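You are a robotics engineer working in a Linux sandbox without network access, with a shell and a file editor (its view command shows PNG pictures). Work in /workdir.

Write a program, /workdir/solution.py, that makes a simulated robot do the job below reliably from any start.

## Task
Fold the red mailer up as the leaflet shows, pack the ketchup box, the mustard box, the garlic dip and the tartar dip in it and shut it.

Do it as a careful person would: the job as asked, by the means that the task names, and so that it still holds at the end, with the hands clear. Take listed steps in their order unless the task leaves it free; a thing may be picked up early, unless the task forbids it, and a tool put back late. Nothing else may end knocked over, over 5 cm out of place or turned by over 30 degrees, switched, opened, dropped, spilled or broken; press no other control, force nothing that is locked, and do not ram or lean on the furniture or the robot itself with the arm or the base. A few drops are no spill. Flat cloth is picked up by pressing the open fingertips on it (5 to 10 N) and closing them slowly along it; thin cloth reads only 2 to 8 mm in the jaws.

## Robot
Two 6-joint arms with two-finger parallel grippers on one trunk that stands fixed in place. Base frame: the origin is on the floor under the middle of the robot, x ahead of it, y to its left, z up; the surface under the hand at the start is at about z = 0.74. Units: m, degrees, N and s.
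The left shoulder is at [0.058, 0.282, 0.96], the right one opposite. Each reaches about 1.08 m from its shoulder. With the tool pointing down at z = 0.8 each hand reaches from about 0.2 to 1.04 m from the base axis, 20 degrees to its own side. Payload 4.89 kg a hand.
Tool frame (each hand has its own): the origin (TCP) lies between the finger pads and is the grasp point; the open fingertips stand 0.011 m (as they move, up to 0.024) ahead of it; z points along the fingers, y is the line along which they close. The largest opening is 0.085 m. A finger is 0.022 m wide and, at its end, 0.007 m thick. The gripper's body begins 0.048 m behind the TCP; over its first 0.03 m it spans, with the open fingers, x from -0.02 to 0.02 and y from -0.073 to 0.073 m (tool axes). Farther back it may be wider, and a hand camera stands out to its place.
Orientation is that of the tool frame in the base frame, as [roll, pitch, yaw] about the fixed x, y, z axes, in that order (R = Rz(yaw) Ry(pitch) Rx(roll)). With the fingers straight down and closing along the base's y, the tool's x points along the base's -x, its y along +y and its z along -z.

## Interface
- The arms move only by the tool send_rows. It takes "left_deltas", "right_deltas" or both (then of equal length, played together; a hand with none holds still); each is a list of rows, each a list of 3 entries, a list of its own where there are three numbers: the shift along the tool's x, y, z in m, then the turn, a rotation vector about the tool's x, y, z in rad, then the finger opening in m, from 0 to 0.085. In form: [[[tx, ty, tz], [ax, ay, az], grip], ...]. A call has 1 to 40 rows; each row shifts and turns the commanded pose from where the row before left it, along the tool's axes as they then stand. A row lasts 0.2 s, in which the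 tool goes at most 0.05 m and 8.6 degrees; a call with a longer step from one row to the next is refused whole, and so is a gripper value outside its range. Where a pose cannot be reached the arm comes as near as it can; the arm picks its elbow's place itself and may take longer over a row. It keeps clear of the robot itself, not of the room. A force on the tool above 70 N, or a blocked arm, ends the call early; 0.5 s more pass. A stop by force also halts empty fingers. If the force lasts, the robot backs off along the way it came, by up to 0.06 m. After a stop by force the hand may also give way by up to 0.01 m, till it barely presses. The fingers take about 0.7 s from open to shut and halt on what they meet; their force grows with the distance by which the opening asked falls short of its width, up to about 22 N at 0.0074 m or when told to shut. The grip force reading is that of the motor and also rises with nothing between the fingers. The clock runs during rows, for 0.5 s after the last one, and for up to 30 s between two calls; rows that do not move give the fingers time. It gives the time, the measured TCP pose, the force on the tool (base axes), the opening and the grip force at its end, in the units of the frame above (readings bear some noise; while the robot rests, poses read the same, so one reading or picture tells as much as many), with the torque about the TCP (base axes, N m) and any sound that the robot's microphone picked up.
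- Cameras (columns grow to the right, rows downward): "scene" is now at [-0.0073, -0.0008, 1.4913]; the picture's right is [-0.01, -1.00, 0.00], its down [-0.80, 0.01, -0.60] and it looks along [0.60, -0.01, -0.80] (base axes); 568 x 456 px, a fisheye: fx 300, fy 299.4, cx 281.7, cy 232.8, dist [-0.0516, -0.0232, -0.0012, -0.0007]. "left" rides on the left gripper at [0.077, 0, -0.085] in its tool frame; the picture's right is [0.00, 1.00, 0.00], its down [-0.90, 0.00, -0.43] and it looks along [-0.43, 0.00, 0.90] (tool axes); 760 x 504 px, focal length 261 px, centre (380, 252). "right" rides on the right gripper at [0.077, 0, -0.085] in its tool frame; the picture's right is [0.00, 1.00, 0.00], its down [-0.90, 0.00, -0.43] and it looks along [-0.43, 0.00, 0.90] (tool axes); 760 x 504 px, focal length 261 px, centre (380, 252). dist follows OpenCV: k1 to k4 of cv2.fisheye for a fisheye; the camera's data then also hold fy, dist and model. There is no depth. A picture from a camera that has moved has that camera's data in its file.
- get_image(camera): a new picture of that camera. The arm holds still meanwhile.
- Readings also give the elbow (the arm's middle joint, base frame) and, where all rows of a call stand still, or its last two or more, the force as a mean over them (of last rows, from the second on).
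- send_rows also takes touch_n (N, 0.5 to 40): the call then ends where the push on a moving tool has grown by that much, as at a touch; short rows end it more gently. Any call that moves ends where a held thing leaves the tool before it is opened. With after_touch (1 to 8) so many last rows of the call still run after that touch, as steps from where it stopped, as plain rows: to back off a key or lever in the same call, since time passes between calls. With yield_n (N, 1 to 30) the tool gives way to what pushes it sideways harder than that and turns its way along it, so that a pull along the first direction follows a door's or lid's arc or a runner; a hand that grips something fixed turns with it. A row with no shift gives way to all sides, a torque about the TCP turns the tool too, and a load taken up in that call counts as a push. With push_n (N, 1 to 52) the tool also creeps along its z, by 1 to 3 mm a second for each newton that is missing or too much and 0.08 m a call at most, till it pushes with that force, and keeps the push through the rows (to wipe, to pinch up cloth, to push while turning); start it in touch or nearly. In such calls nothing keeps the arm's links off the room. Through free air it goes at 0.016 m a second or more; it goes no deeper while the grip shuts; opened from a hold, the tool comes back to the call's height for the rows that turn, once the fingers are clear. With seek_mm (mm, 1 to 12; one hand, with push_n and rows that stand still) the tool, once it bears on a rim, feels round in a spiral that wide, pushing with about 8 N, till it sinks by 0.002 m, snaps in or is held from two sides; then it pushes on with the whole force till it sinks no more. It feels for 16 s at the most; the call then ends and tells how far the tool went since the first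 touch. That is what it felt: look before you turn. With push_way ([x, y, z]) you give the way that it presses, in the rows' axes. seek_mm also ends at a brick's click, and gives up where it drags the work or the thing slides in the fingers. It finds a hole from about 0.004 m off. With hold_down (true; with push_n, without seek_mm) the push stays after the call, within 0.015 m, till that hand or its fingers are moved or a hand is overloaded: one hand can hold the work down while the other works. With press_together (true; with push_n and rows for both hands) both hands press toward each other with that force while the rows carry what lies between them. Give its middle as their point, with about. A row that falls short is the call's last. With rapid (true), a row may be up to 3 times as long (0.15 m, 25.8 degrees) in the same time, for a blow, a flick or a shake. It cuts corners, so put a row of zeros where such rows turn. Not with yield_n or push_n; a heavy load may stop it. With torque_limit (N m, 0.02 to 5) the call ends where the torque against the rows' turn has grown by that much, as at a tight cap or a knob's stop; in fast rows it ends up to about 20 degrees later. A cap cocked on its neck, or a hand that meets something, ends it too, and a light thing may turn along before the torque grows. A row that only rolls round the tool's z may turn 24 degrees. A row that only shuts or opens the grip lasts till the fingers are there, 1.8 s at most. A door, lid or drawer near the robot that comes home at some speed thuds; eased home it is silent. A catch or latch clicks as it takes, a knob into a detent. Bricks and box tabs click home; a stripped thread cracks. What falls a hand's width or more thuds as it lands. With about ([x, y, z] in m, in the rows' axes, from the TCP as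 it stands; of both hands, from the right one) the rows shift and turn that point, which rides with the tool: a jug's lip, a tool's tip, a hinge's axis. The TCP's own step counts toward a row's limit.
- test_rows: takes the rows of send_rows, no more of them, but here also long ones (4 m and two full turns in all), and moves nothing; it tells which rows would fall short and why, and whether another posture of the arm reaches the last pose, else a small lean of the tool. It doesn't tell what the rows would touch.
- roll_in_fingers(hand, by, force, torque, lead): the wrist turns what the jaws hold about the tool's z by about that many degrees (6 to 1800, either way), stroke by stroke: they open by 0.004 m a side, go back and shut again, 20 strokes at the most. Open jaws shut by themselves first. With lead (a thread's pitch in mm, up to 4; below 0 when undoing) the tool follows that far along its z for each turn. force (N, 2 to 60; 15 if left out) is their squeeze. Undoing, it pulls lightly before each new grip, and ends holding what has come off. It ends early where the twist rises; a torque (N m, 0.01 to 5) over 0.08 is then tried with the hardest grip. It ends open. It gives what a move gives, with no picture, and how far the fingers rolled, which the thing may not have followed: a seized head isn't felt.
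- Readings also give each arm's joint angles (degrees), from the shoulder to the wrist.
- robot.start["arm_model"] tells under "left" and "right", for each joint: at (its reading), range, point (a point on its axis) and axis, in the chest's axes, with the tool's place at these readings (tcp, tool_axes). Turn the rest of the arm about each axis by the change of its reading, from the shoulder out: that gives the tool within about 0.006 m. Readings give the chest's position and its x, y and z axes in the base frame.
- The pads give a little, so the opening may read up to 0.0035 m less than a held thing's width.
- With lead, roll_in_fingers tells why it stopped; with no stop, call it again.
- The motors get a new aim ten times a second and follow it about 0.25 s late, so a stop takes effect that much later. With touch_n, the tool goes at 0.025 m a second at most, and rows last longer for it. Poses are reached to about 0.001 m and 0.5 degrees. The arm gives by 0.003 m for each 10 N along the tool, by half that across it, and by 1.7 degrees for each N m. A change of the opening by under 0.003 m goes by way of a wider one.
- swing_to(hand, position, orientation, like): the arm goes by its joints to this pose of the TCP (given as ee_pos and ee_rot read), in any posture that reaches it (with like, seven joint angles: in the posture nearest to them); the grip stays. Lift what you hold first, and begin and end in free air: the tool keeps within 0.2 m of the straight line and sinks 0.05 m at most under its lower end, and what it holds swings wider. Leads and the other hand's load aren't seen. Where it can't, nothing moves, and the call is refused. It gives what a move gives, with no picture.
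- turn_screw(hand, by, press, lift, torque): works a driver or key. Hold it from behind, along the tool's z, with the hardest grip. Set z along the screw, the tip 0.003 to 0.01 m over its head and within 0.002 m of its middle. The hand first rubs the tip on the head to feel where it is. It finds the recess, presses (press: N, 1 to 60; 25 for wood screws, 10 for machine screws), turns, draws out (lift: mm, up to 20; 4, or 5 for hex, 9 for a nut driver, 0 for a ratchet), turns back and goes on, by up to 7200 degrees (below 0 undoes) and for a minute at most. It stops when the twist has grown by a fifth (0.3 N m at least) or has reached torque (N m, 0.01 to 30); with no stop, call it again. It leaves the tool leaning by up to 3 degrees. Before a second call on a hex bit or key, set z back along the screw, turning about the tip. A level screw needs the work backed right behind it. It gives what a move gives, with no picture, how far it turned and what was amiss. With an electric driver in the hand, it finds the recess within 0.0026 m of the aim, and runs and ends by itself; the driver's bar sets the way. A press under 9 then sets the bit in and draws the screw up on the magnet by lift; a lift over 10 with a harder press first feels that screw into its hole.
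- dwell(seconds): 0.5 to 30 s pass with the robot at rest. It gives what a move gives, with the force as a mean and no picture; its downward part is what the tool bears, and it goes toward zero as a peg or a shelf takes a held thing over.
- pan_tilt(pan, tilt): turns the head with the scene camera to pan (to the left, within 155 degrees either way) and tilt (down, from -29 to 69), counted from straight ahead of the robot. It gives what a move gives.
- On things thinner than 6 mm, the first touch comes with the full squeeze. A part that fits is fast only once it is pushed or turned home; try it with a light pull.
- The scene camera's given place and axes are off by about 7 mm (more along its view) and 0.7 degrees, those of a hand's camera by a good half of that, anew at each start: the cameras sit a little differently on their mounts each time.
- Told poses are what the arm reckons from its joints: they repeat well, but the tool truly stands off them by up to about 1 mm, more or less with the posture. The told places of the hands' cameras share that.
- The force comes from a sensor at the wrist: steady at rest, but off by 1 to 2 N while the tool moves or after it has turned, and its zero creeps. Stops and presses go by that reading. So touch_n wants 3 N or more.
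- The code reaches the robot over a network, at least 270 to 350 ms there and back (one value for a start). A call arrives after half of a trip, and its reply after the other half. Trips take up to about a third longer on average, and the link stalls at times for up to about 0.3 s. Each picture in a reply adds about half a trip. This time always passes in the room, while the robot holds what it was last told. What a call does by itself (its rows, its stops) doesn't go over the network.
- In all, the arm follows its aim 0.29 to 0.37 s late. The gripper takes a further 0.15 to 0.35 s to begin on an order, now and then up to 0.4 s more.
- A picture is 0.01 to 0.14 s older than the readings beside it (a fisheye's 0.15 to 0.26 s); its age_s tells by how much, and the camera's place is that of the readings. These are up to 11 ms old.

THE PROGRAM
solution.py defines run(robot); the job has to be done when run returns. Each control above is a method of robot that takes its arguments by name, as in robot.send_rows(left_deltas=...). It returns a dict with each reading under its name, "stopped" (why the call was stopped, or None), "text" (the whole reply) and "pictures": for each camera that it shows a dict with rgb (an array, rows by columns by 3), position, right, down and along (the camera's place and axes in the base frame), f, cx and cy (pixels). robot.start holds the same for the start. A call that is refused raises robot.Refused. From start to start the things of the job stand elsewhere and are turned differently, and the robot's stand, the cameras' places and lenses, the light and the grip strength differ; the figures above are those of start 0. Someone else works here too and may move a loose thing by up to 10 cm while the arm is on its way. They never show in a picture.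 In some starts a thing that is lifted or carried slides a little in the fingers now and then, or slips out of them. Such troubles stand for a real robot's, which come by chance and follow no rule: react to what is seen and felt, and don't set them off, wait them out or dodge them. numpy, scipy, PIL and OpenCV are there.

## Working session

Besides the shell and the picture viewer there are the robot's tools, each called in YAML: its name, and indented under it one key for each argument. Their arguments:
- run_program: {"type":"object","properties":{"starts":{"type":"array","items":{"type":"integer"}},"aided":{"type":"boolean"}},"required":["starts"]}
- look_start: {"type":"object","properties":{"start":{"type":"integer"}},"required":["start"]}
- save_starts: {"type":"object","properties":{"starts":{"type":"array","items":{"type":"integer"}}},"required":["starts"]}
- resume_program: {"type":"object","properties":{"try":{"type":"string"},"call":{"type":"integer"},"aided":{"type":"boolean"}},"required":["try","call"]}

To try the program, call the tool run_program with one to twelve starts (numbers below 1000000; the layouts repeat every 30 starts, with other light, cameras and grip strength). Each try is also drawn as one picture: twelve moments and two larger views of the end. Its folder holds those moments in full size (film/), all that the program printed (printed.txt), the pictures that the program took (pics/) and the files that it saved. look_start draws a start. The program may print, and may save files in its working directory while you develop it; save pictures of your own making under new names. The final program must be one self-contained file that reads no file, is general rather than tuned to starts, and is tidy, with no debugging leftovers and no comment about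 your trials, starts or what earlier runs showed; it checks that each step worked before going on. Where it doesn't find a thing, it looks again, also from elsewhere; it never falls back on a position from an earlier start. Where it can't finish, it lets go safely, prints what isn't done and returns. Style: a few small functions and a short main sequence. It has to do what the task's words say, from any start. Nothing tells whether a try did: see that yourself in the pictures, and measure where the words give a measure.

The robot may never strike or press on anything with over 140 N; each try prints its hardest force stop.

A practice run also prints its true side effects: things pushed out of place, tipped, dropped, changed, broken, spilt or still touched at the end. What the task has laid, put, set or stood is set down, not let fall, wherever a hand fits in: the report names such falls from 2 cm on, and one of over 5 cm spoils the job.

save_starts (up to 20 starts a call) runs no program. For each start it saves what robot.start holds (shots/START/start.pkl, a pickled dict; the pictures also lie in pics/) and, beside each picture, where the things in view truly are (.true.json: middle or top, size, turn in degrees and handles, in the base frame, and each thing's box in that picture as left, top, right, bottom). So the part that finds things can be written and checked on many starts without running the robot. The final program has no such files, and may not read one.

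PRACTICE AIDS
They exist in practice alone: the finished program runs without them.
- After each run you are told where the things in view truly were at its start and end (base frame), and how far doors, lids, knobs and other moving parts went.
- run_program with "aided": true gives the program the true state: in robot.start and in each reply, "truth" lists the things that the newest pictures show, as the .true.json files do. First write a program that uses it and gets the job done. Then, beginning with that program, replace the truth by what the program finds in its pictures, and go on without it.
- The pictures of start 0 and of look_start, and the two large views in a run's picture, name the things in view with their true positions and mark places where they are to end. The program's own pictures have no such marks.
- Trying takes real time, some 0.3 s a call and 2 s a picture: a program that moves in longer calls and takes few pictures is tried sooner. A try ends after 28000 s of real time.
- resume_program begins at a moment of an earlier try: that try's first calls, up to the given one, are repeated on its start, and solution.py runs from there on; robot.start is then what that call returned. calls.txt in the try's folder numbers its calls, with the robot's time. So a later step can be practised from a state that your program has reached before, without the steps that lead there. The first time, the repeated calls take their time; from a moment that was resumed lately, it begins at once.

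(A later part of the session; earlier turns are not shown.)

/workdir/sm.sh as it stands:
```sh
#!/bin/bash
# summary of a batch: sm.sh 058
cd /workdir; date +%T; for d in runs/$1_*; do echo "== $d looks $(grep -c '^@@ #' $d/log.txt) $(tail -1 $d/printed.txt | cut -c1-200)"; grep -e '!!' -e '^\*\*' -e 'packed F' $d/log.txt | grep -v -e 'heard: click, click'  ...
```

```bash
cd /workdir && ./sm.sh 058 14; for s in 16 2; do echo "=== $s"; grep -n '' runs/058_start$s/log.txt | sed -n '/fold_wings/,$p' | cut -d: -f2- | cut -c1-260 | head -90; done
```

```text
01:48:16
== runs/058_start13 looks 1 Not done: folding the mailer up, packing the sauces, shutting the mailer (lay_out: out of reach).
#12 29s slide_blank |l[91,4,122] w0 F[1,-1,3] |r[-89,7,122] w0 F[4,4,-2] !!left hand out of reach, : row 6 (row 6: the arm would meet the other arm; short by 0.013 m and 3.0 degrees) !!right hand out of reach, : row 6 (row 6: the 
** #12 lay_out FAILED out of reach
#14 31s recover |l[91,3,122] w0 F[1,-1,2] !!left hand out of reach, : row 1 (row 1: the arm would meet the other arm; short by 0.013 m and 0.0 degrees) 
#15 32s let_go |l[91,3,122] w0 F[0,-1,2] !!left hand out of reach, : row 1 (row 1: the arm would meet the other arm; short by 0.03 m and 0.0 degrees) 
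#17 35s recover |r[-89,8,122] w0 F[4,4,-3] !!right hand out of reach, : row 1 (row 1: the arm would meet the other arm; short by 0.013 m and 0.0 degrees) 
#19 38s survey |l[458,259,250] w0 F[0,0,3] |r[475,80,271] w0 F[-4,3,-3] !!left hand out of reach, : row 4 (row 4: the arm would meet the other arm; short by 0.015 m and 0.0 degrees) 
** #19 survey FAILED out of reach
** #19 lay_out FAILED out of reach
#22 41s survey |l[459,260,264] w0 F[0,0,3] |r[475,80,285] w0 F[-4,3,-3] !!left hand out of reach, : row 1 (row 1: the arm would meet the other arm; short by 0.01 m and 0.0 degrees) 
** #22 survey FAILED out of reach
** #22 lay_out FAILED out of reach
== runs/058_start16 looks 22 Not done: shutting the mailer (shut_lid: it does not stay).
** #198 pack FAILED it has been moved
packed False ketchup box
== runs/058_start2 looks 24 Not done: shutting the mailer (shut_lid: it does not stay).
#57 126s lift_edge |r[-143,-23,1] w0 F[-1,0,4] !!stopped in row 3 (left hand): the force on the tool passed its limit at 70 N  LBE=-26 M=[435,241,741,2,0] RBE=-26
** #57 lift_front FAILED stopped in row 3 (left hand): the force on the tool passed its limit at 70 N (the readings are from after the stop); the commanded pose is now the measured one
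#302 626s fold_wings |l[40,96,160] w3 F[-1,0,4] |r[40,-96,162] w3 F[0,1,3] !!stopped in row 5 (left hand): the held thing left the tool L=-5 M=[431,236,742,2,0] gar=[466,271,754,-60,0] ket=[439,162,753,2,0] mus=[439,211,754,0,0] t
** #302 fold_wings FAILED stopped in row 5 (left hand): the held thing left the tool; the commanded pose is now the measured one
#324 672s fold_wings |l[-73,143,153] w14 F[-1,1,-1] !!left hand out of reach, : row 2 (row 2: the arm would meet the robot's body; short by 0.012 m and 0.0 degrees) 
** #324 fold_wings FAILED out of reach
#326 675s recover |l[-74,144,153] w26 F[-1,0,-1] !!left hand out of reach, : row 1 (row 1: the arm would meet the robot's body; short by 0.013 m and 0.0 degrees) 
#327 676s let_go |l[-74,144,155] w26 F[-1,0,0] !!left hand out of reach, : row 1 (row 1: the arm would meet the robot's body; short by 0.027 m and 0.0 degrees) 
== runs/058_start28 looks 3 Not done: folding the mailer up, packing the sauces, shutting the mailer (lay_out: stopped in row 19 (left hand): the force on the tool passed its limit at 70 N (the readings are from after the stop);
#12 28s slide_blank |l[89,-144,122] w0 F[1,3,3] |r[-85,149,122] w0 F[-1,0,0] !!stopped in row 4 (left hand): the arm was blocked (arm near the other arm) 
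** #12 lay_out FAILED stopped in row 4 (left hand): the arm was blocked (arm near the other arm); the commanded pose is now the measured one
#27 58s slide_blank |l[97,177,2] w0 F[1,2,2] |r[-103,-166,3] w0 F[-3,-1,0] !!stopped in row 7 (left hand): the force on the tool passed its limit at 70 N  M=[529,262,742,74,0]
** #27 lay_out FAILED stopped in row 7 (left hand): the force on the tool passed its limit at 70 N (the readings are from after the stop); the commanded pose is now the measured one
#42 91s slide_blank |l[131,157,3] w0 F[0,2,2] |r[-144,-128,3] w0 F[-2,-3,-2] !!stopped in row 19 (left hand): the force on the tool passed its limit at 70 N  M=[512,261,742,54,0]
** #42 lay_out FAILED stopped in row 19 (left hand): the force on the tool passed its limit at 70 N (the readings are from after the stop); the commanded pose is now the measured one
== runs/058_start5 looks 3 Not done: folding the mailer up, packing the sauces, shutting the mailer (out of reach).
#40 79s fold_back |l[109,184,176] w0 F[-1,1,2] (r[0,-4,16]) !!left hand out of reach, : row 3 (row 3: the arm would meet the other arm; short by 0.015 m and 3.0 degrees) 
** #40 fold_back FAILED out of reach
#42 82s recover |l[109,185,180] w0 F[-1,1,1] (r[0,-4,16]) !!left hand out of reach, : row 1 (row 1: the arm would meet the other arm; short by 0.009 m and 0.0 degrees) 
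#45 85s recover |r[-30,-11,6] w0 F[0,-4,14] !!right hand out of reach, : row 1 (row 1: the arm would meet the other arm; short by 0.012 m and 0.0 degrees) 
#46 86s let_go |r[-30,-11,7] w0 F[0,-3,13] !!right hand out of reach, : row 1 (row 1: the arm would meet the other arm; short by 0.035 m and 0.0 degrees) 
#53 100s fold_back |l[124,193,161] w0 F[-2,1,3] (r[-7,-1,32]) !!left hand out of reach, : row 5 (row 5: the arm would meet the other arm; short by 0.015 m and 3.0 degrees) !!the left upper arm leant on something, up to 28 N 
** #53 fold_back FAILED out of reach
#54 101s recover |l[123,193,161] w0 F[-2,1,2] (r[-5,-5,28]) !!the left upper arm leant on something, up to 19 N 
#55 102s recover |l[124,195,164] w0 F[-2,1,2] (r[-5,-6,28]) !!left hand out of reach, : row 1 (row 1: the arm would meet the other arm; short by 0.009 m and 0.0 degrees) !!the left upper arm leant on something, up to 15 N 
#56 103s let_go |l[123,195,194] w0 F[-1,1,2] (r[-4,-4,29]) !!the left upper arm leant on something, up to 15 N 
#57 105s recover |r[-29,-10,6] w0 F[-4,-4,30] !!the left upper arm leant on something, up to 11 N 
#58 106s recover |r[-29,-10,6] w0 F[-1,-4,26] !!right hand out of reach, : row 1 (row 1: the arm would meet the other arm; short by 0.012 m and 0.0 degrees) !!the right wrist leant on something, up to 11 N 
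#59 107s let_go |r[-29,-9,6] w0 F[-1,-4,26] !!right hand out of reach, : row 1 (row 1: the arm would meet the other arm; short by 0.036 m and 0.0 degrees) !!the right wrist leant on something, up to 8 N 
#60 108s look |l[110,193,194] w0 F[-2,2,2] |r[-30,-11,7] w0 F[3,6,18] !!right hand out of reach, : row 1 (row 1: the arm would meet the other arm; short by 0.016 m and 6.0 degrees) !!the right wrist leant on something, up to 8 N 
== runs/058_start8 looks 25 Not done: shutting the mailer (fold_wings: out of reach).
#57 126s lift_edge |r[-144,-23,1] w0 F[0,0,0] !!stopped in row 2 (left hand): the force on the tool passed its limit at 70 N  LBE=-24 M=[446,240,741,2,0]
** #57 lift_front FAILED stopped in row 2 (left hand): the force on the tool passed its limit at 70 N (the readings are from after the stop); the commanded pose is now the measured one
#123 273s lift_edge |l[-1,268,0] w0 F[1,-3,4] (r[-3,-1,8]) !!stopped in row 2 (left hand): the force on the tool passed its limit at 70 N  
** #123 lift_inner FAILED stopped in row 2 (left hand): the force on the tool passed its limit at 70 N (the readings are from after the stop); the commanded pose is now the measured one
#185 408s lift_edge (l[0,-3,7]) |r[0,-251,35] w0 F[-3,1,4] !!stopped in row 10 (left hand): the force on the tool passed its limit at 70 N  M=[451,249,741,4,0] RIW=3
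** #185 lift_inner FAILED stopped in row 10 (left hand): the force on the tool passed its limit at 70 N (the readings are from after the stop); the commanded pose is now the measured one
** #247 pack FAILED it has been moved
packed False ketchup box
#290 607s pack |r[-19,-318,63] w0 F[0,0,-1] !!stopped in row 8 (right hand): the held thing left the tool mus=[450,-136,758,-173,0]
** #290 pack FAILED stopped in row 8 (right hand): the held thing left the tool; the commanded pose is now the measured one
packed False mustard box
#376 769s fold_wings |l[-69,151,153] w14 F[-2,2,1] !!left hand out of reach, : row 2 (row 2: the arm would meet the robot's body; short by 0.005 m and 0.0 degrees) L=42
** #376 fold_wings FAILED out of reach
#378 772s recover |l[-69,151,153] w26 F[-1,2,1] !!left hand out of reach, : row 1 (row 1: the arm would meet the robot's body; short by 0.013 m and 0.0 degrees) 
=== 16
#294 660s fold_wings |l[126,159,203] w60 F[-1,0,-1] |r[126,-160,203] w59 F[-1,-4,1] 
   confirm ag0.97 [-0.8,-0.4,0.3]
#296 664s fold_wings |l[106,132,152] w3 F[-2,-1,-2] |r[106,-134,152] w3 F[-2,-3,1] 
#297 670s fold_wings |l[106,132,152] w3 F[-2,-1,-2] |r[106,-134,152] w3 F[-2,-3,1] RWT=78
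#298 675s fold_wings |l[38,96,161] w3 F[1,0,-1] |r[38,-96,161] w3 F[1,1,-1] L=4 LLW=90 M=[555,252,743,4,1] RLW=93 gar=[583,287,756,-87,1] ket=[558,178,754,4,1] mus=[554,228,755,2,1] tar=[521,284,754,-88,1]
#299 680s fold_wings |l[42,96,117] w3 F[1,-1,1] |r[42,-97,117] w3 F[1,4,-4] M=[606,254,743,3,1] gar=[631,288,755,-87,1] ket=[604,180,755,3,1] mus=[601,230,755,2,1] tar=[567,285,754,-88,1]
#300 682s fold_wings |r[-10,-97,117] w14 F[1,3,-3] RLW=88 ket=[606,180,755,4,1] mus=[603,230,755,2,1]
#301 684s fold_wings |r[-55,-96,139] w14 F[1,2,-4] L=44
#302 689s fold_wings |r[27,-15,166] w0 F[0,-1,0] ket=[605,181,753,3,0] tar=[568,287,754,-88,0]
#303 690s fold_wings |r[17,-16,160] w0 F[0,-1,1] 
#304 692s fold_wings |l[-10,96,117] w14 F[2,0,-1] LLW=87 M=[606,255,741,3,0] gar=[631,289,753,-87,0] mus=[601,231,753,2,0]
#305 694s fold_wings |l[-55,95,139] w14 F[2,0,-1] 
#306 698s fold_wings |l[-30,230,180] w0 F[0,-1,-1] 
#307 701s fold_wings |r[-21,-16,107] w0 F[0,-1,3] BW=86 L=75 LLW=89 tar=[566,286,753,-88,0]
#308 705s fold_wings |r[20,-16,192] w0 F[0,0,0] L=61
#309 709s look |l[-39,169,200] w0 F[1,0,0] |r[-41,-171,200] w0 F[0,0,0] 
@@ #311 real1218 [604.1,253.9,3.4] FW90 BW86 L62 TF38 LFE85 LBE91 LLW88 LOW90 LWT82 LIW99 RFE85 RBE84 RLW87 ROW90 RWT81 RIW99 ag0.98 err[-0.9,-1.1,0.4] FW+4 LFE-5 LWT+3 RFE-4 RBE-5 RWT+3
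#312 713s shut_lid |l[1,159,184] w0 F[-1,1,0] 
#313 715s hold |l[0,109,87] w0 F[-1,1,0] 
   confirm ag0.95 [-0.1,0.0,-0.1]
#315 718s hold |l[0,109,71] w0 F[-6,-1,27] 
#316 722s shut_lid (l[-6,-1,28]) |r[-58,-11,156] w0 F[-1,-2,2] L=59
#317 724s shut_lid (l[-5,0,27]) |r[-55,-11,115] w0 F[-6,-3,5] L=61 TF=94
#318 727s shut_lid (l[-4,0,27]) |r[-64,-11,79] w0 F[-6,-3,4] L=78 TF=92
#319 731s shut_lid (l[-4,0,27]) |r[-12,-17,131] w0 F[0,0,0] 
#320 735s shut_lid (l[-2,0,24]) |r[-28,-16,92] w0 F[-1,-6,46] L=84
#321 737s shut_lid (l[-4,0,27]) |r[-15,-16,129] w0 F[0,-1,-1] TF=90
#322 739s let_go |l[0,109,114] w0 F[-1,1,-1] 
#323 741s look |l[-40,170,200] w0 F[0,0,0] |r[-41,-171,201] w0 F[0,0,0] 
@@ #325 real1290 [606.0,254.0,3.5] FW90 BW85 L83 TF85 LFE85 LBE91 LLW88 LOW90 LWT82 LIW99 RFE85 RBE85 RLW87 ROW89 RWT81 RIW99 ag0.97 err[-0.0,-1.0,0.5] FW+5 TF-5 LFE-4 RFE-4 RBE-5 RWT+3
#326 745s shut_lid |l[0,160,184] w0 F[-1,1,0] 
#327 747s hold |l[0,109,87] w0 F[-1,1,0] 
   confirm ag0.97 [0.0,0.4,0.0]
#329 750s hold |l[0,109,71] w0 F[-7,-1,30] 
#330 755s shut_lid (l[-6,0,29]) |r[-65,-11,85] w0 F[-1,-2,1] 
#331 757s shut_lid (l[-5,0,29]) |r[-54,-11,115] w0 F[-8,-3,3] L=69 TF=87 tar=[568,287,753,-88,0]
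#332 760s shut_lid (l[-3,0,27]) |r[-65,-9,92] w0 F[-14,-3,25] L=71
#333 764s shut_lid (l[-5,0,28]) |r[-12,-16,132] w0 F[0,0,0] TF=53 mus=[603,231,753,2,0]
#334 768s shut_lid (l[-2,0,26]) |r[-27,-16,92] w0 F[-5,-7,46] L=85
#335 770s shut_lid (l[-4,0,29]) |r[-14,-16,129] w0 F[0,0,-1] L=68
#336 772s let_go |l[0,110,115] w0 F[-1,1,0] 
#337 775s look |l[-40,170,200] w0 F[0,0,0] |r[-41,-172,201] w0 F[0,0,0] 
@@ #339 real1363 [597.8,253.2,3.6] FW75 BW75 L77 TF85 LFE85 LBE91 LLW88 LOW89 LWT82 LIW99 RFE85 RBE84 RLW87 ROW89 RWT81 RIW99 ag0.76 err[-9.2,-1.8,-0.4] FW-10 BW-10 L+8 TF+32 LFE-4 RFE-4 RBE-6 RWT+3
#340 778s shut_lid |l[1,160,184] w0 F[-1,0,0] 
#341 780s hold |l[0,110,87] w0 F[-1,1,0] BW=84
   confirm ag0.75 [-0.2,0.2,-0.1]
#343 784s hold |l[1,110,71] w0 F[-7,-1,29] 
#344 788s shut_lid (l[-6,0,28]) |r[-44,-11,124] w0 F[-4,-3,4] 
#345 790s shut_lid (l[-4,-1,28]) |r[-43,-10,113] w0 F[-8,-2,4] L=76 M=[608,256,741,4,0] TF=57 gar=[633,290,753,-87,0] ket=[608,182,753,4,0] mus=[605,231,753,2,0] tar=[570,286,753,-87,0]
#346 793s shut_lid (l[-3,-1,27]) |r[-51,-10,88] w0 F[-7,-2,21] L=85 TF=59
#347 797s shut_lid (l[-4,-1,28]) |r[0,-17,131] w0 F[0,0,0] L=68 TF=53
#348 800s shut_lid (l[-1,0,25]) |r[-16,-16,92] w0 F[-4,-9,48] L=85
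#349 804s shut_lid (l[-4,0,28]) |r[-2,-17,127] w0 F[0,-1,0] L=68
#350 805s let_go |l[0,110,114] w0 F[-1,1,0] 
#351 808s look |l[-40,170,200] w0 F[0,0,0] |r[-40,-171,201] w0 F[0,0,0] 
@@ #353 real1423 [600.5,254.0,4.1] FW75 BW75 L77 TF85 LFE85 LBE91 LLW88 LOW88 LWT82 LIW99 RFE85 RBE84 RLW87 ROW88 RWT81 RIW99 ag0.77 err[-8.5,-2.0,0.1] FW-10 BW-9 L+8 TF+32 LFE-4 RFE-4 RBE-6 RWT+3
#354 811s recover |l[-41,171,200] w0 F[0,0,0] 
#355 812s recover |r[-45,-172,201] w0 F[0,0,0] 
=== 2
#297 606s fold_wings |l[123,158,201] w60 F[-3,-2,2] |r[124,-158,202] w60 F[-3,-2,0] 
   confirm ag0.97 [-5.0,-1.4,-0.5]
#299 614s fold_wings |l[102,133,151] w3 F[-3,-2,1] |r[103,-132,152] w3 F[-3,-2,0] 
#300 620s fold_wings |l[102,133,151] w3 F[-3,-2,1] |r[103,-132,152] w3 F[-3,-2,0] 
#301 625s fold_wings |l[32,97,161] w3 F[0,1,0] |r[31,-95,162] w3 F[0,-1,1] L=2 LLW=92 M=[435,237,742,2,0] RLW=91 gar=[470,272,754,-60,0] ket=[443,163,753,2,0] mus=[443,212,754,0,0] tar=[407,269,754,-59,0]
#302 626s fold_wings |l[40,96,160] w3 F[-1,0,4] |r[40,-96,162] w3 F[0,1,3] !!stopped in row 5 (left hand): the held thing left the tool L=-5 M=[431,236,742,2,0] gar=[466,271,754,-60,0] ket=[439,162,753,2,0] mus=[439,211,754,0,0] tar=[403,268,754,-59,0]
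** #302 fold_wings FAILED stopped in row 5 (left hand): the held thing left the tool; the commanded pose is now the measured one
#303 628s recover |l[39,96,160] w15 F[-1,1,0] LLW=86
#304 630s recover |l[16,95,204] w15 F[-1,0,0] LLW=49 M=[429,236,741,3,0] gar=[463,272,753,-59,0] tar=[399,268,753,-57,0]
#305 631s let_go |l[16,95,234] w15 F[0,0,0] 
#306 632s recover |r[40,-96,163] w15 F[1,0,0] RLW=85
#307 634s recover |r[16,-95,206] w15 F[1,1,0] L=-8 M=[422,246,741,1,0] RLW=52 gar=[456,281,753,-60,0] ket=[428,172,753,1,0] mus=[429,221,753,-1,0] tar=[392,279,753,-59,0]
#308 635s let_go |r[16,-95,237] w15 F[1,0,0] 
#309 637s look |l[-41,170,201] w15 F[0,0,0] |r[-41,-169,201] w15 F[1,0,-1] 
@@ #311 real1046 [424.4,245.8,1.3] FW85 BW90 L-6 TF38 LFE85 LBE85 LLW26 LOW90 LWT81 LIW99 RFE85 RBE85 RLW28 ROW89 RWT81 RIW99 ag0.88 err[2.4,-0.2,0.3] BW+6 LFE-5 LBE-4 LLW-23 RFE-5 RBE-4 RLW-24
#312 644s fold_wings |l[55,152,216] w60 F[-2,-2,1] |r[53,-151,216] w60 F[-2,-1,2] 
   confirm ag0.75 [-3.3,-0.6,-0.4]
#314 648s fold_wings |l[60,133,161] w5 F[-2,11,0] |r[59,-132,159] w6 F[-3,-14,1] L=-4 LLW=32 M=[418,245,743,0,1] RLW=33 gar=[452,278,755,-61,1] ket=[423,171,753,0,1] mus=[425,219,754,-2,1] tar=[388,277,755,-60,1]
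#315 649s fold_wings |l[60,133,161] w5 F[-2,11,1] |r[60,-132,160] w5 F[-3,-14,0] 
#316 654s fold_wings |l[30,96,163] w3 F[-1,0,-3] |r[30,-95,163] w3 F[1,0,2] L=2 LLW=95 M=[423,251,744,-2,2] RLW=89 gar=[457,283,758,-63,2] ket=[425,177,756,-1,2] mus=[428,225,756,-4,2] tar=[393,284,756,-62,2]
#317 658s fold_wings |l[162,96,119] w3 F[-1,0,-3] |r[162,-95,119] w3 F[-1,2,5] M=[599,256,745,-1,2] gar=[632,288,759,-62,2] ket=[601,181,755,-1,2] mus=[604,229,757,-3,2] tar=[568,288,758,-61,2]
#318 660s fold_wings |r[-18,-95,118] w14 F[0,3,4] M=[600,254,745,-1,2] RLW=87 gar=[634,286,759,-63,2] ket=[602,179,756,-1,2] mus=[605,227,757,-3,2]
#319 662s fold_wings |r[-64,-95,140] w14 F[1,3,3] L=40 tar=[570,286,756,-61,3]
#320 667s fold_wings |r[18,-14,168] w0 F[0,-1,-1] M=[601,252,745,-1,3] gar=[634,284,759,-63,3]
#321 668s fold_wings |r[10,-15,163] w0 F[5,-3,1] M=[597,253,745,-3,2] gar=[631,284,759,-64,2] ket=[597,179,756,-3,2] mus=[601,227,757,-5,2] tar=[567,287,757,-63,2]
#322 669s fold_wings |l[-18,96,120] w14 F[-2,1,-1] L=38 LLW=88 M=[589,250,741,-4,0] gar=[626,281,753,-66,0] ket=[587,175,753,-4,0] mus=[592,223,753,-6,0] tar=[562,285,753,-64,0]
#323 671s fold_wings |l[-63,95,141] w14 F[-1,0,0] L=36 LLW=86 M=[583,248,741,-2,0] gar=[619,281,753,-64,0] ket=[584,174,753,-2,0] mus=[588,222,753,-4,0] tar=[555,283,753,-62,0]
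#324 672s fold_wings |l[-73,143,153] w14 F[-1,1,-1] !!left hand out of reach, : row 2 (row 2: the arm would meet the robot's body; short by 0.012 m and 0.0 degrees) 
** #324 fold_wings FAILED out of reach
#325 674s recover |l[-74,144,153] w26 F[-1,0,-1] 
#326 675s recover |l[-74,144,153] w26 F[-1,0,-1] !!left hand out of reach, : row 1 (row 1: the arm would meet the robot's body; short by 0.013 m and 0.0 degrees) 
#327 676s let_go |l[-74,144,155] w26 F[-1,0,0] !!left hand out of reach, : row 1 (row 1: the arm would meet the robot's body; short by 0.027 m and 0.0 degrees) 
#328 677s recover |r[9,-14,161] w0 F[2,-1,-1] 
#329 679s recover |r[9,-23,210] w0 F[1,-1,-2] L=20 LLW=71 RLW=73 TF=41
#330 680s let_go |r[9,-23,240] w0 F[0,-1,-2] L=16 LLW=55 RLW=67
#331 683s look |l[-40,170,201] w26 F[-1,0,1] |r[-41,-170,200] w0 F[1,0,-1] TF=50
@@ #333 real1143 [583.3,247.9,-2.4] FW87 BW86 L15 TF38 LFE85 LBE86 LLW58 LOW89 LWT81 LIW99 RFE85 RBE86 RLW66 ROW89 RWT81 RIW99 ag0.92 err[0.3,-0.1,-0.4] TF-12 LFE-5 LBE-4 LLW+3 RFE-5 RBE-4
#334 691s fold_wings |l[-8,130,200] w60 F[-3,-2,0] |r[-13,-122,199] w60 F[-1,1,2] 
   confirm ag0.97 [0.1,-1.1,0.4]
#336 699s fold_wings |l[24,117,151] w3 F[-2,-2,0] |r[20,-112,150] w3 F[0,1,3] LLW=58
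#337 705s fold_wings |l[24,117,151] w3 F[-2,-2,0] |r[20,-112,150] w3 F[0,1,3] 
#338 708s fold_wings |l[19,96,153] w3 F[-1,-1,0] |r[17,-96,151] w3 F[1,1,1] LLW=92 RLW=91 gar=[619,282,755,-64,0] ket=[582,175,754,-2,0]
#339 711s fold_wings |l[9,96,119] w3 F[-2,0,2] |r[8,-96,117] w3 F[0,2,6] M=[602,248,741,-3,0] gar=[637,280,753,-64,0] ket=[599,174,753,-2,0] mus=[604,221,753,-5,0] tar=[570,283,753,-62,0]
#340 712s fold_wings |r[-14,-96,117] w14 F[1,3,4] RLW=87
#341 714s fold_wings |r[-59,-95,138] w14 F[0,2,3] L=42
#342 719s fold_wings |r[23,-14,166] w0 F[1,0,-2] 
#343 720s fold_wings |r[14,-14,159] w0 F[3,0,-1] 
#344 722s fold_wings |l[-12,96,118] w14 F[-2,-1,0] LLW=87
#345 724s fold_wings |l[-58,95,139] w14 F[-1,0,-1] 
#346 728s fold_wings |l[-30,231,181] w0 F[-2,-3,1] 
#347 730s fold_wings |r[-25,-14,107] w0 F[1,-1,1] BW=86 L=75 LLW=89 M=[600,247,741,-3,0] RLW=89 gar=[635,280,753,-65,0] ket=[597,173,753,-3,0] mus=[602,221,753,-5,0]
#348 734s fold_wings |r[16,-14,191] w0 F[1,-1,-2] L=58
#349 738s look |l[-39,170,200] w0 F[0,1,1] |r[-41,-170,199] w0 F[2,0,-2] 
@@ #351 real1249 [599.1,247.2,-3.1] FW87 BW86 L59 TF39 LFE85 LBE86 LLW88 LOW89 LWT81 LIW99 RFE85 RBE85 RLW88 ROW89 RWT81 RIW99 ag0.96 err[-0.9,0.2,-0.1] TF-11 LFE-5 LBE-4 RFE-4 RBE-4
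#352 741s shut_lid |l[1,160,184] w0 F[-1,0,1] 
#353 743s hold |l[1,109,88] w0 F[-1,0,1] 
   confirm ag0.92 [-0.3,0.1,-0.2]
#355 746s hold |l[1,110,70] w0 F[-5,1,24] 
#356 750s shut_lid (l[-5,1,25]) |r[-54,-10,160] w0 F[-3,-2,3] 
#357 752s shut_lid (l[-3,1,24]) |r[-55,-9,114] w0 F[-9,-3,6] L=61 TF=95
#358 755s shut_lid (l[-3,1,24]) |r[-64,-10,78] w0 F[-6,-4,5] L=79 TF=92
#359 759s shut_lid (l[-2,5,19]) |r[-14,-14,130] w0 F[1,0,-2] 
#360 762s shut_lid (l[1,5,16]) |r[-29,-14,93] w0 F[0,-10,47] L=84 TF=90
#361 764s shut_lid |r[-15,-14,127] w0 F[1,0,-2] M=[601,243,741,-3,0] gar=[636,276,753,-65,0] ket=[598,169,753,-3,0] mus=[603,217,753,-5,0] tar=[569,278,753,-63,0]
#362 766s let_go |l[1,110,115] w0 F[-1,0,0] gar=[635,274,753,-65,0] mus=[603,215,753,-5,0]
#363 768s look |l[-40,171,200] w0 F[-1,0,0] |r[-41,-170,199] w0 F[1,0,-1] 
@@ #365 real1302 [599.6,241.5,-2.8] FW87 BW84 L84 TF84 LFE85 LBE85 LLW88 LOW89 LWT81 LIW99 RFE85 RBE85 RLW88 ROW89 RWT81 RIW99 ag0.97 err[-0.4,-0.5,0.2] TF-6 LFE-4 LBE-4 RFE-4 RBE-5 RWT+3
#366 771s shut_lid |l[1,160,185] w0 F[-1,-1,0] 
#367 773s hold |l[1,110,88] w0 F[-1,-1,1] 
   confirm ag0.95 [-0.1,0.1,0.1]
#369 776s hold |l[2,111,70] w0 F[-6,1,24] 
#370 780s shut_lid (l[-5,1,25]) |r[-65,-10,84] w0 F[-4,-2,2] 
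#371 782s shut_lid (l[-4,1,24]) |r[-51,-10,113] w0 F[-3,-2,2] 
#372 784s shut_lid (l[-3,2,23]) |r[-61,-9,85] w0 F[-7,-4,18] 
#373 788s shut_lid (l[-3,3,19]) |r[-11,-15,130] w0 F[1,0,-1] 
#374 792s shut_lid (l[0,4,16]) |r[-26,-14,92] w0 F[-1,-10,46] 
#375 794s shut_lid (l[-2,3,18]) |r[-13,-15,128] w0 F[1,-1,-2] 
#376 796s let_go |l[1,110,115] w0 F[0,-1,0] M=[600,238,741,-3,0] gar=[635,270,753,-64,0] ket=[598,164,753,-2,0] mus=[602,211,753,-5,0] tar=[568,273,753,-62,0]
#377 797s look |l[-40,171,200] w0 F[-1,0,0] |r[-41,-170,199] w0 F[1,-1,-2] 
@@ #379 real1361 [599.0,237.5,-2.5] FW87 BW84 L84 TF84 LFE85 LBE85 LLW88 LOW89 LWT81 LIW99 RFE86 RBE85 RLW88 ROW89 RWT81 RIW99 ag0.97 err[-1.0,-0.5,0.5] TF-6 LFE-4 LBE-5 RFE-4 RBE-5 RWT+3
#380 801s shut_lid |l[1,161,184] w0 F[-1,0,0] 
#381 803s hold |l[1,110,88] w0 F[-1,0,1] BW=84
   confirm ag0.94 [-0.1,0.2,0.1]
#383 806s hold |l[2,111,70] w0 F[-3,-1,24] 
#384 809s shut_lid (l[-2,1,18]) |r[-64,-10,85] w0 F[-3,-2,3] 
#385 812s shut_lid |r[-50,-10,112] w0 F[-4,-1,2] L=73 M=[603,233,741,-2,0] gar=[638,266,753,-64,0] ket=[602,159,753,-1,0] mus=[606,207,753,-4,0] tar=[571,268,753,-61,0]
#386 814s shut_lid |r[-60,-10,78] w0 F[-5,-2,5] FW=84 L=79
#387 818s shut_lid |r[-10,-14,130] w0 F[1,0,-2] LWT=81
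#388 822s shut_lid |r[-26,-14,93] w0 F[-1,-9,51] L=85
#389 824s shut_lid |r[-12,-15,127] w0 F[1,0,-3] 
```

```bash
cd /workdir && ls runs/058_start8 | grep -v look; tail -5 runs/058_start8/printed.txt; grep -n -B1 -A3 'set_down' runs/058_start16/log.txt | grep -e 'ket=' -e 'mus=' -e 'gar=' -e 'tar=' -e 'M=' | cut -c1-200; grep '@@' runs/058_start16/log.txt | tail -9 | cut -c1-60,150-200; cat dry2.py; nproc
```

```text
calls.txt
film
film.png
log.txt
pics
printed.txt
solution.py
states.txt
Not done: shutting the mailer (fold_wings: out of reach).
196:#223 522s set_down |r[1,-34,39] w50 F[0,0,-1] ket=[552,227,784,2,0]
197-#224 525s lower |r[1,-33,7] w50 F[0,0,0] TOUCH ket=[553,227,753,2,0]
215:#244 561s set_down |r[0,21,40] w28 F[0,0,0] mus=[550,281,783,2,0]
216-#245 564s lower |r[1,22,10] w28 F[-1,0,0] TOUCH mus=[550,282,754,2,0]
217:#246 566s set_down |r[1,-24,12] w28 F[0,1,0] M=[552,259,741,2,0] ket=[554,185,753,2,0] mus=[552,237,755,2,0]
218:#247 568s set_down |r[0,-24,12] w35 F[0,1,-1] M=[552,255,741,2,0] ket=[555,181,753,2,0] mus=[552,234,753,2,0]
234:#265 602s set_down |r[32,34,38] w52 F[1,0,0] gar=[583,289,784,-88,0]
235-#266 604s lower |r[32,34,8] w52 F[0,0,1] TOUCH gar=[582,289,754,-88,0]
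237:#268 608s set_down |r[31,34,11] w59 F[0,0,0] mus=[552,232,753,0,0]
253:#286 642s set_down |r[-30,34,38] w52 F[0,0,0] tar=[522,287,783,-89,0]
254-#287 645s lower |r[-30,35,8] w52 F[1,0,1] TOUCH tar=[521,287,754,-89,0]
@@ #205 real832 [552.1,260.1,2.1] FW89 BW83 L-15 TF38 LFE85 FE-5 RFE-5 RBE-5 RWT+3
@@ #230 real924 [552.2,260.1,2.1] FW89 BW84 L-15 TF38 LFE85 FE-5 RFE-5 RBE-5 RWT+3
@@ #251 real976 [552.7,253.7,2.2] FW89 BW84 L-15 TF38 LFE85 FE-5 RFE-4 RBE-5 RWT+3
@@ #272 real1036 [552.8,253.9,2.4] FW90 BW84 L-15 TF38 LFE85LFE-5 RFE-4 RBE-5 RWT+3
@@ #293 real1094 [552.9,253.8,2.3] FW90 BW84 L-15 TF38 LFE85LFE-5 RFE-4 RBE-5 RWT+3
@@ #311 real1218 [604.1,253.9,3.4] FW90 BW86 L62 TF38 LFE85 4] FW+4 LFE-5 LWT+3 RFE-4 RBE-5 RWT+3
@@ #325 real1290 [606.0,254.0,3.5] FW90 BW85 L83 TF85 LFE85 5] FW+5 TF-5 LFE-4 RFE-4 RBE-5 RWT+3
@@ #339 real1363 [597.8,253.2,3.6] FW75 BW75 L77 TF85 LFE85 .4] FW-10 BW-10 L+8 TF+32 LFE-4 RFE-4 RBE-6 RWT+3
@@ #353 real1423 [600.5,254.0,4.1] FW75 BW75 L77 TF85 LFE85 1] FW-10 BW-9 L+8 TF+32 LFE-4 RFE-4 RBE-6 RWT+3
"""dry run of the steps without vision: dry2.py start:x:y ..."""
import sys,os,json,glob,numpy as np,dry
D=f'/tmp/dry{sys.argv[1]}'; os.makedirs(D,exist_ok=True); os.chdir(D)
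WALL={0:932,1:924,2:892,3:976,4:888,5:900,6:964,7:888,8:900,9:1012,10:940,11:1020,12:924,13:880,14:1064,15:1052,16:1052,17:964,18:996,19:952,20:948,21:928,22:928,23:892,24:1020,25:900,26:892,27:932,28:990,29:1044}
for n in sys.argv[1:]:
    G={}; open('log.txt','w'); exec(compile(open('/workdir/solution.py').read(),'solution.py','exec'),G)
    T={t['name']:t for f in glob.glob(f'/workdir/shots/{n}/pics/*.true.json') for t in json.load(open(f))['things']}
    r=dry.Robot(n); r.wall=WALL[int(n)]/1e3; r.leaf=T.get('mailer leaflet'); r.r.pop('truth'); r.start.pop('truth'); r.warn={}
    G['read_mailer']=lambda v,s,e:{**s,**e}; G['confirm']=lambda *a:None
    sv=G['survey']; V=G['View']; cache={}
    def survey(rig):
        v=sv(rig); G['agreement']=lambda *a:1; G['fit']=lambda sh,v,st,*a:st; G['View']=lambda *a:v[0]; return v
    G['survey']=survey
    if 'DRY' in G: G['DRY'](T,r)
    G['run'](r); L=open('log.txt').read().split('\n')
    print(n,[l.split()[3] for l in L if l.startswith('@@ #')][:2],'calls',r.n,'t',round(r.r['time_s']),[l for l in L if '**' in l][:2])
    for k,v in r.warn.items(): print('    ',k,v)
2
```

```bash
cd /workdir && for s in 8 2 16; do echo == $s; grep -e lift_edge runs/058_start$s/log.txt | cut -c1-130; done | head -120
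```

```text
== 8
#25 55s lift_edge |l[344,-2,13] w0 F[0,-1,1] (r[-7,-3,24]) 
#26 56s lift_edge |l[344,-2,6] w0 F[1,0,0] (r[-7,-3,23]) 
#27 58s lift_edge |l[344,-2,0] w0 F[-2,1,5] (r[-7,-3,23]) 
#28 59s lift_edge |l[338,-1,1] w0 F[13,0,0] (r[-9,-3,23]) 
#29 63s lift_edge |l[268,-2,58] w0 F[3,-1,2] (r[-9,-3,23]) TF=99
#30 64s lift_edge |l[345,-1,83] w0 F[1,0,1] (r[-9,-2,23]) TF=49
#52 119s lift_edge (l[-6,-2,39]) |r[-153,-23,12] w0 F[0,0,0] 
#53 121s lift_edge (l[-6,-2,40]) |r[-153,-23,6] w0 F[0,0,1] 
#54 122s lift_edge (l[-6,-2,39]) |r[-153,-23,0] w0 F[0,-1,7] 
#55 124s lift_edge (l[-6,-2,39]) |r[-146,-23,1] w0 F[-7,1,4] 
#56 125s lift_edge (l[-5,-2,39]) |r[-145,-23,1] w0 F[-13,0,5] 
#57 126s lift_edge |r[-144,-23,1] w0 F[0,0,0] !!stopped in row 2 (left hand): the force on the tool passed its limit at 70 N  LBE=
#70 148s lift_edge (l[-6,-3,42]) |r[-153,-22,13] w0 F[0,0,0] 
#71 149s lift_edge (l[-6,-3,43]) |r[-153,-22,5] w0 F[0,0,0] 
#72 150s lift_edge (l[-6,-3,42]) |r[-152,-22,1] w0 F[1,-3,7] 
#73 152s lift_edge (l[-5,-3,42]) |r[-145,-22,1] w0 F[-10,-2,4] 
#74 153s lift_edge (l[-5,-3,42]) |r[-145,-22,1] w0 F[-13,-3,5] 
#75 158s lift_edge (l[-3,-3,42]) |r[-79,-22,64] w0 F[-4,0,2] FW=88
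#76 159s lift_edge (l[-2,-3,41]) |r[-146,-22,89] w0 F[0,0,0] FW=43
#121 271s lift_edge |l[-1,268,12] w0 F[1,-3,2] (r[-9,-5,32]) 
#122 272s lift_edge |l[-1,268,5] w0 F[1,-2,2] (r[-8,-5,32]) 
#123 273s lift_edge |l[-1,268,0] w0 F[1,-3,4] (r[-3,-1,8]) !!stopped in row 2 (left hand): the force on the tool passed its limit 
#136 298s lift_edge |l[0,269,13] w0 F[1,-3,3] (r[-9,-2,32]) 
#137 299s lift_edge |l[0,268,5] w0 F[1,-3,2] (r[-8,-2,30]) 
#138 301s lift_edge |l[-1,268,0] w0 F[-1,-2,7] (r[-8,-2,31]) 
#139 302s lift_edge |l[0,263,1] w0 F[1,10,2] (r[-8,-3,31]) 
#140 307s lift_edge |l[-1,197,64] w0 F[2,-1,2] (r[-8,-4,31]) LIW=77 LOW=4 LWT=10
#141 310s lift_edge |l[0,265,87] w0 F[1,-2,2] (r[-8,-5,32]) LIW=38 LOW=0 LWT=0
#180 400s lift_edge (l[-6,-4,36]) |r[0,-269,12] w0 F[-3,0,4] 
#181 401s lift_edge (l[-5,-4,35]) |r[0,-270,5] w0 F[-2,0,5] 
#182 403s lift_edge (l[-4,-4,34]) |r[0,-269,1] w0 F[-5,-2,12] 
#183 404s lift_edge (l[-4,-4,34]) |r[0,-261,1] w0 F[-3,-4,7] 
#184 406s lift_edge (l[-5,-3,34]) |r[0,-261,1] w0 F[-3,-9,8] 
#185 408s lift_edge (l[0,-3,7]) |r[0,-251,35] w0 F[-3,1,4] !!stopped in row 10 (left hand): the force on the tool passed its limit
#198 432s lift_edge (l[-6,-5,41]) |r[-1,-268,13] w0 F[-2,0,4] 
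#199 434s lift_edge (l[-6,-4,42]) |r[-1,-268,6] w0 F[-2,1,4] 
#200 435s lift_edge (l[-6,-4,40]) |r[0,-268,1] w0 F[-3,0,10] 
#201 437s lift_edge (l[-6,-4,41]) |r[0,-261,1] w0 F[-2,-6,5] 
#202 438s lift_edge (l[-5,-4,41]) |r[0,-261,1] w0 F[-2,-8,6] 
#203 442s lift_edge (l[-5,-4,41]) |r[0,-196,63] w0 F[-2,-2,4] RIW=70 ROW=5 RWT=13
#204 445s lift_edge (l[-6,-4,41]) |r[0,-264,88] w0 F[-3,1,4] RIW=33 RWT=1
== 2
#25 54s lift_edge |l[344,1,13] w0 F[-1,0,0] (r[-9,-4,24]) 
#26 55s lift_edge |l[344,1,6] w0 F[0,0,1] (r[-8,-3,25]) 
#27 56s lift_edge |l[345,1,1] w0 F[0,0,4] (r[-8,-3,24]) 
#28 58s lift_edge |l[339,2,3] w0 F[14,1,0] (r[-11,-4,24]) TF=2
#29 62s lift_edge |l[268,1,59] w0 F[1,0,3] (r[-9,-2,23]) TF=100
#30 63s lift_edge |l[345,1,84] w0 F[-1,0,1] (r[-10,-3,24]) TF=49
#52 119s lift_edge (l[-9,-4,42]) |r[-153,-23,11] w0 F[0,0,1] 
#53 120s lift_edge (l[-8,-4,42]) |r[-152,-23,5] w0 F[-1,0,1] 
#54 122s lift_edge (l[-8,-3,41]) |r[-153,-23,0] w0 F[-4,-2,8] 
#55 123s lift_edge (l[-7,-4,41]) |r[-146,-23,0] w0 F[-9,0,6] 
#56 124s lift_edge (l[-7,-3,40]) |r[-146,-23,0] w0 F[-13,-2,6] 
#57 126s lift_edge |r[-143,-23,1] w0 F[-1,0,4] !!stopped in row 3 (left hand): the force on the tool passed its limit at 70 N  LBE
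#70 146s lift_edge (l[-9,-3,47]) |r[-154,-22,12] w0 F[0,-1,0] 
#71 148s lift_edge (l[-9,-3,48]) |r[-154,-22,5] w0 F[0,0,1] 
#72 149s lift_edge (l[-8,-2,47]) |r[-153,-22,1] w0 F[-4,-2,9] 
#73 151s lift_edge (l[-8,-2,48]) |r[-145,-21,0] w0 F[-7,-1,6] 
#74 152s lift_edge (l[-8,-3,47]) |r[-145,-21,0] w0 F[-11,0,6] 
#75 153s lift_edge (l[-8,-3,47]) |r[-145,-21,0] w0 F[-13,-1,7] 
#76 158s lift_edge (l[-4,-3,46]) |r[-81,-22,61] w0 F[-4,-1,2] FW=86
#77 159s lift_edge (l[-3,-3,46]) |r[-148,-22,88] w0 F[0,0,0] FW=42
#122 264s lift_edge |l[0,267,11] w0 F[-3,-3,2] (r[-12,-7,32]) 
#123 265s lift_edge |l[-1,267,5] w0 F[-2,-2,2] (r[-12,-7,32]) 
#124 266s lift_edge |l[0,267,1] w0 F[-4,-2,12] (r[-11,-6,31]) 
#125 268s lift_edge |l[0,262,0] w0 F[-4,9,5] (r[-11,-7,31]) 
#126 273s lift_edge |l[0,196,63] w0 F[-3,0,3] (r[-11,-7,31]) LIW=76 LOW=4 LWT=10
#127 274s lift_edge |l[-1,264,86] w0 F[-3,-3,2] (r[-10,-8,32]) LIW=38 LOW=0 LWT=0
#167 364s lift_edge (l[-10,-4,37]) |r[-2,-269,11] w0 F[-6,-2,3] 
#168 365s lift_edge (l[-10,-4,37]) |r[-2,-269,4] w0 F[-6,-1,2] 
#169 366s lift_edge (l[-9,-4,36]) |r[-1,-269,0] w0 F[-8,-4,14] 
#170 368s lift_edge (l[-9,-3,36]) |r[-1,-262,1] w0 F[-4,-11,8] 
#171 373s lift_edge (l[-9,-3,37]) |r[-1,-198,62] w0 F[-6,-3,3] RIW=74 ROW=4 RWT=10
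#172 374s lift_edge (l[-9,-2,36]) |r[-1,-266,86] w0 F[-5,-2,2] RIW=37 RWT=0
== 16
#25 58s lift_edge |l[344,0,13] w0 F[0,0,0] (r[-4,-4,16]) 
#26 60s lift_edge |l[345,0,6] w0 F[0,0,0] (r[-3,-5,16]) 
#27 61s lift_edge |l[344,0,0] w0 F[-1,0,3] (r[-3,-4,16]) 
#28 63s lift_edge |l[338,0,1] w0 F[11,0,0] (r[-5,-4,17]) 
#29 67s lift_edge |l[269,0,64] w0 F[2,2,12] (r[-5,-3,16]) TF=96
#30 69s lift_edge |l[345,0,83] w0 F[0,0,0] (r[-5,-3,16]) TF=47
#52 127s lift_edge (l[-9,-1,36]) |r[-152,-22,11] w0 F[0,0,0] 
#53 128s lift_edge (l[-8,-1,36]) |r[-151,-22,4] w0 F[0,0,0] 
#54 130s lift_edge (l[-8,-1,35]) |r[-152,-22,0] w0 F[-2,-3,7] 
#55 132s lift_edge (l[-6,-1,34]) |r[-146,-21,0] w0 F[-13,-2,6] 
#56 137s lift_edge (l[-2,-1,33]) |r[-79,-21,64] w0 F[-4,0,1] FW=87 M=[542,261,741,2,0]
#57 138s lift_edge (l[-2,0,33]) |r[-147,-22,88] w0 F[0,0,0] FW=43
#102 253s lift_edge |l[1,270,13] w0 F[0,-1,-1] (r[-8,-6,27]) 
#103 254s lift_edge |l[1,270,6] w0 F[-1,0,-1] (r[-7,-6,26]) 
#104 256s lift_edge |l[1,270,0] w0 F[-1,0,3] (r[-7,-5,26]) 
#105 258s lift_edge |l[1,263,1] w0 F[-2,7,-2] (r[-7,-6,26]) 
#106 259s lift_edge |l[1,263,0] w0 F[-2,11,-2] (r[-7,-6,27]) 
#107 264s lift_edge |l[1,198,63] w0 F[-1,1,-1] (r[-6,-6,26]) LIW=76 LOW=4 LWT=10 M=[546,261,741,3,0]
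#108 267s lift_edge |l[1,265,88] w0 F[-1,-1,-1] (r[-6,-6,26]) LIW=37 LOW=0 LWT=0
#148 365s lift_edge (l[-6,-4,27]) |r[0,-269,12] w0 F[-1,-3,2] 
#149 367s lift_edge (l[-7,-4,28]) |r[-1,-269,5] w0 F[-1,-3,2] 
#150 368s lift_edge (l[-6,-4,27]) |r[0,-269,0] w0 F[-1,-3,8] 
#151 370s lift_edge (l[-6,-4,27]) |r[0,-261,0] w0 F[-1,-7,5] 
#152 371s lift_edge (l[-6,-3,27]) |r[0,-260,1] w0 F[-1,-14,6] 
#153 376s lift_edge (l[-4,1,27]) |r[-1,-198,61] w0 F[-1,-5,2] RIW=74 ROW=4 RWT=10
#154 379s lift_edge (l[-5,-1,28]) |r[0,-265,87] w0 F[-1,-3,1] RIW=36 RWT=0
```

```bash
cd /workdir && cat dry.py; cat ed.py; cat dev/t2.py dev/t3.py dev/t4.py; ls; cat kin.py 2>/dev/null | head -80
```

```text
"""kinematic dry run: dry.py [start] ; warns on reach, limits, arm-arm distance"""
import sys,pickle,json,copy,os,runpy,numpy as np
from scipy.spatial.transform import Rotation as Rot
class Arm:
    def __init__(s,m,chest,q):
        s.m={k:np.array(v,float) for k,v in m.items()}; s.c=np.array(chest); s.q=np.array(q,float)
    def fk(s,q):
        m=s.m; R=np.eye(3); t=s.c.copy(); pts=[]; ax=[]
        for i in range(7):
            pts.append(R@m['point'][i]+t); ax.append(R@m['axis'][i])
            Ri=Rot.from_rotvec(m['axis'][i]*np.radians(q[i]-m['at'][i])).as_matrix()
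            t=t+R@(m['point'][i]-Ri@m['point'][i]); R=R@Ri
        return R@m['tcp']+t,R@m['tool_axes'].T,np.array(pts),np.array(ax)
    def ik(s,p,R):
        for _ in range(12):
            p0,R0,pts,ax=s.fk(s.q); e=np.r_[p-p0,0.3*Rot.from_matrix(R@R0.T).as_rotvec()]
            if np.linalg.norm(e)<3e-4: break
            J=np.c_[np.cross(ax,p0-pts),0.3*ax].T
            s.q=np.clip(s.q+np.degrees(J.T@np.linalg.solve(J@J.T+1e-5*np.eye(6),e)).clip(-15,15),*s.m['range'].T)
        s.pts=pts; s.p=p0; s.R=R0
        return np.linalg.norm(e)
    def balls(s):
        P=s.pts; z=s.R[:,2]; up=P[1]+(P[3]-P[0]); up=P[3]+(P[1]-P[0])*0.95
        w2=s.p-z*0.242
        segs=[(P[1],up,.06),(P[3],P[4],.05),(P[4],P[5],.05),(P[5],w2,.05),(w2,s.p-z*0.09,.045)]
        return np.array([np.r_[a+(b-a)*t,r] for a,b,r in segs for t in np.linspace(0,1,7)]+[np.r_[s.p+s.R@[.077,0,-.085],.025]])
class Robot:
    class Refused(Exception): pass
    def __init__(s,n):
        s.start=pickle.load(open(f'/workdir/shots/{n}/start.pkl','rb')); s.start['truth']=json.load(open(f'/workdir/shots/{n}/pics/000_scene.true.json'))['things']
        s.r=dict(s.start); s.r['text']=''; s.n=0
        s.arm={h:Arm(s.r['arm_model'][h],s.r['chest position'],s.r[h+'_joint angles']) for h in ('left','right')}
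        s.pose={h:(np.array(s.r[h+'_ee_pos']),Rot.from_euler('xyz',s.r[h+'_ee_rot'],degrees=True).as_matrix()) for h in s.arm}
        for h in s.arm: s.arm[h].ik(*s.pose[h])
    def out(s,dt):
        s.n+=1; s.r['time_s']+=dt+0.4
        for h,(p,R) in s.pose.items(): s.r[h+'_ee_pos']=p.tolist(); s.r[h+'_ee_rot']=Rot.from_matrix(R).as_euler('xyz',degrees=True).tolist(); s.r[h+'_joint angles']=s.arm[h].q.round().tolist()
        return dict(s.r)
    def send_rows(s,left_deltas=None,right_deltas=None,**kw):
        rows={h:r for h,r in (('left',left_deltas),('right',right_deltas)) if r}; N=len(next(iter(rows.values()))); warn={}
        assert 1<=N<=40 and all(len(r)==N for r in rows.values()); json.dumps(rows)
        for i in range(N):
            for h,r in rows.items():
                t,a,w=r[i]; assert np.linalg.norm(t)<=0.05 and np.linalg.norm(a)<=np.radians(8.6) and 0<=w<=0.085,r[i]
                p,R=s.pose[h]; s.pose[h]=(p+R@t,R@Rot.from_rotvec(a).as_matrix()); s.r[h+'_width']=w or getattr(s,'held',0.003)
                e=s.arm[h].ik(*s.pose[h])
                if e>0.004: s.w(h[0]+'.reach',-e)
                b=s.arm[h].balls()[7:]; p,R=s.pose[h]
                if (b[7:,0]-b[7:,3]).min()<0.15: s.w(h[0]+'.trunk',(b[7:,0]-b[7:,3]).min()-0.15)
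                b=np.vstack([b,np.r_[p+R@[.077,0,-.085],.025],np.r_[p+R@[0,w/2+.01,-.04],.022],np.r_[p+R@[0,-w/2-.01,-.04],.022],np.r_[p,.02]])
                d=s.wall-(b[:,0]+b[:,3]).max()
                if d<0.03: s.w(h[0]+'.wall',d)
                if s.leaf:
                    q=(b[:,:3]-[*s.leaf['centre'][:2],.74])@Rot.from_euler('z',s.leaf['yaw']+90,degrees=True).as_matrix()
                    face=np.maximum((abs(q[:,0])-.0965)*.94+q[:,2]*.342,q[:,2]-.265)
                    d=(np.hypot(np.maximum(face,0),np.maximum(abs(q[:,1])-.21,0))-b[:,3]).min()
                    if d<0.03: s.w(h[0]+'.leaf',d)
            A,B=s.arm['left'].balls(),s.arm['right'].balls()
            d=(np.linalg.norm(A[:,None,:3]-B[None,:,:3],axis=2)-A[:,None,3]-B[None,:,3]).min()
            if d<0.02: s.w('arms',d)
            for h,X,Y in (('l',A,B),('r',B,A)):
                d=(np.linalg.norm(X[:,:3]-Y[0,:3],axis=1)-X[:,3]).min()-.088
                if d<0.03: s.w(h+'.shoulder',d)
        return s.out(N*0.2+0.5)
    def w(s,k,v):
        f=sys._getframe(); names=[]
        while f: names.append(f.f_code.co_name); f=f.f_back
        nm=names[names.index('step')-1] if 'step' in names else names[names.index('run')-1]
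        nm=names[names.index('lay_out')-1]+' lay_out' if nm=='lay_out' else nm
        d=s.warn.setdefault(nm,{}); d[k]=min(d.get(k,999),round(v*1000))
    def get_image(s,camera): r=s.out(0.1); r['pictures']=s.start['pictures']; return r
    def pan_tilt(s,**k): return s.out(1)
    def dwell(s,seconds): return s.out(seconds)
if __name__=='__main__':
    os.makedirs('/tmp/dry',exist_ok=True); os.chdir('/tmp/dry'); open('log.txt','w')
    m=runpy.run_path('/workdir/solution.py'); m['Rig'].need=lambda *a:None
    for n in sys.argv[1:] or ['9']:
        r=Robot(n); m['run'](r); print('dry',n,'ok: calls',r.n,'time',round(r.r['time_s']))
def sub(f,*pairs):
    f=f if '/' in f else 'src/'+f
    s=open(f).read()
    for a,b in zip(pairs[::2],pairs[1::2]):
        assert s.count(a)==1,(f,a,s.count(a)); s=s.replace(a,b)
    open(f,'w').write(s)
def pack_sauces(rig): pass

def fold_box(rig): persist(rig,lay_out)
def shut_box(rig): pass

def fold_box(rig): persist(rig,lay_out)
def shut_box(rig): pass
pack_sauces=shut_box
__pycache__
cal.py
dev
dev_ok049
dry.py
dry2.py
dry3.py
ed.py
lg.sh
mk.sh
mont.py
pics
rect.py
rl.py
runs
shots
sm.sh
solution.py
src
start0
top.py
vt.py
```

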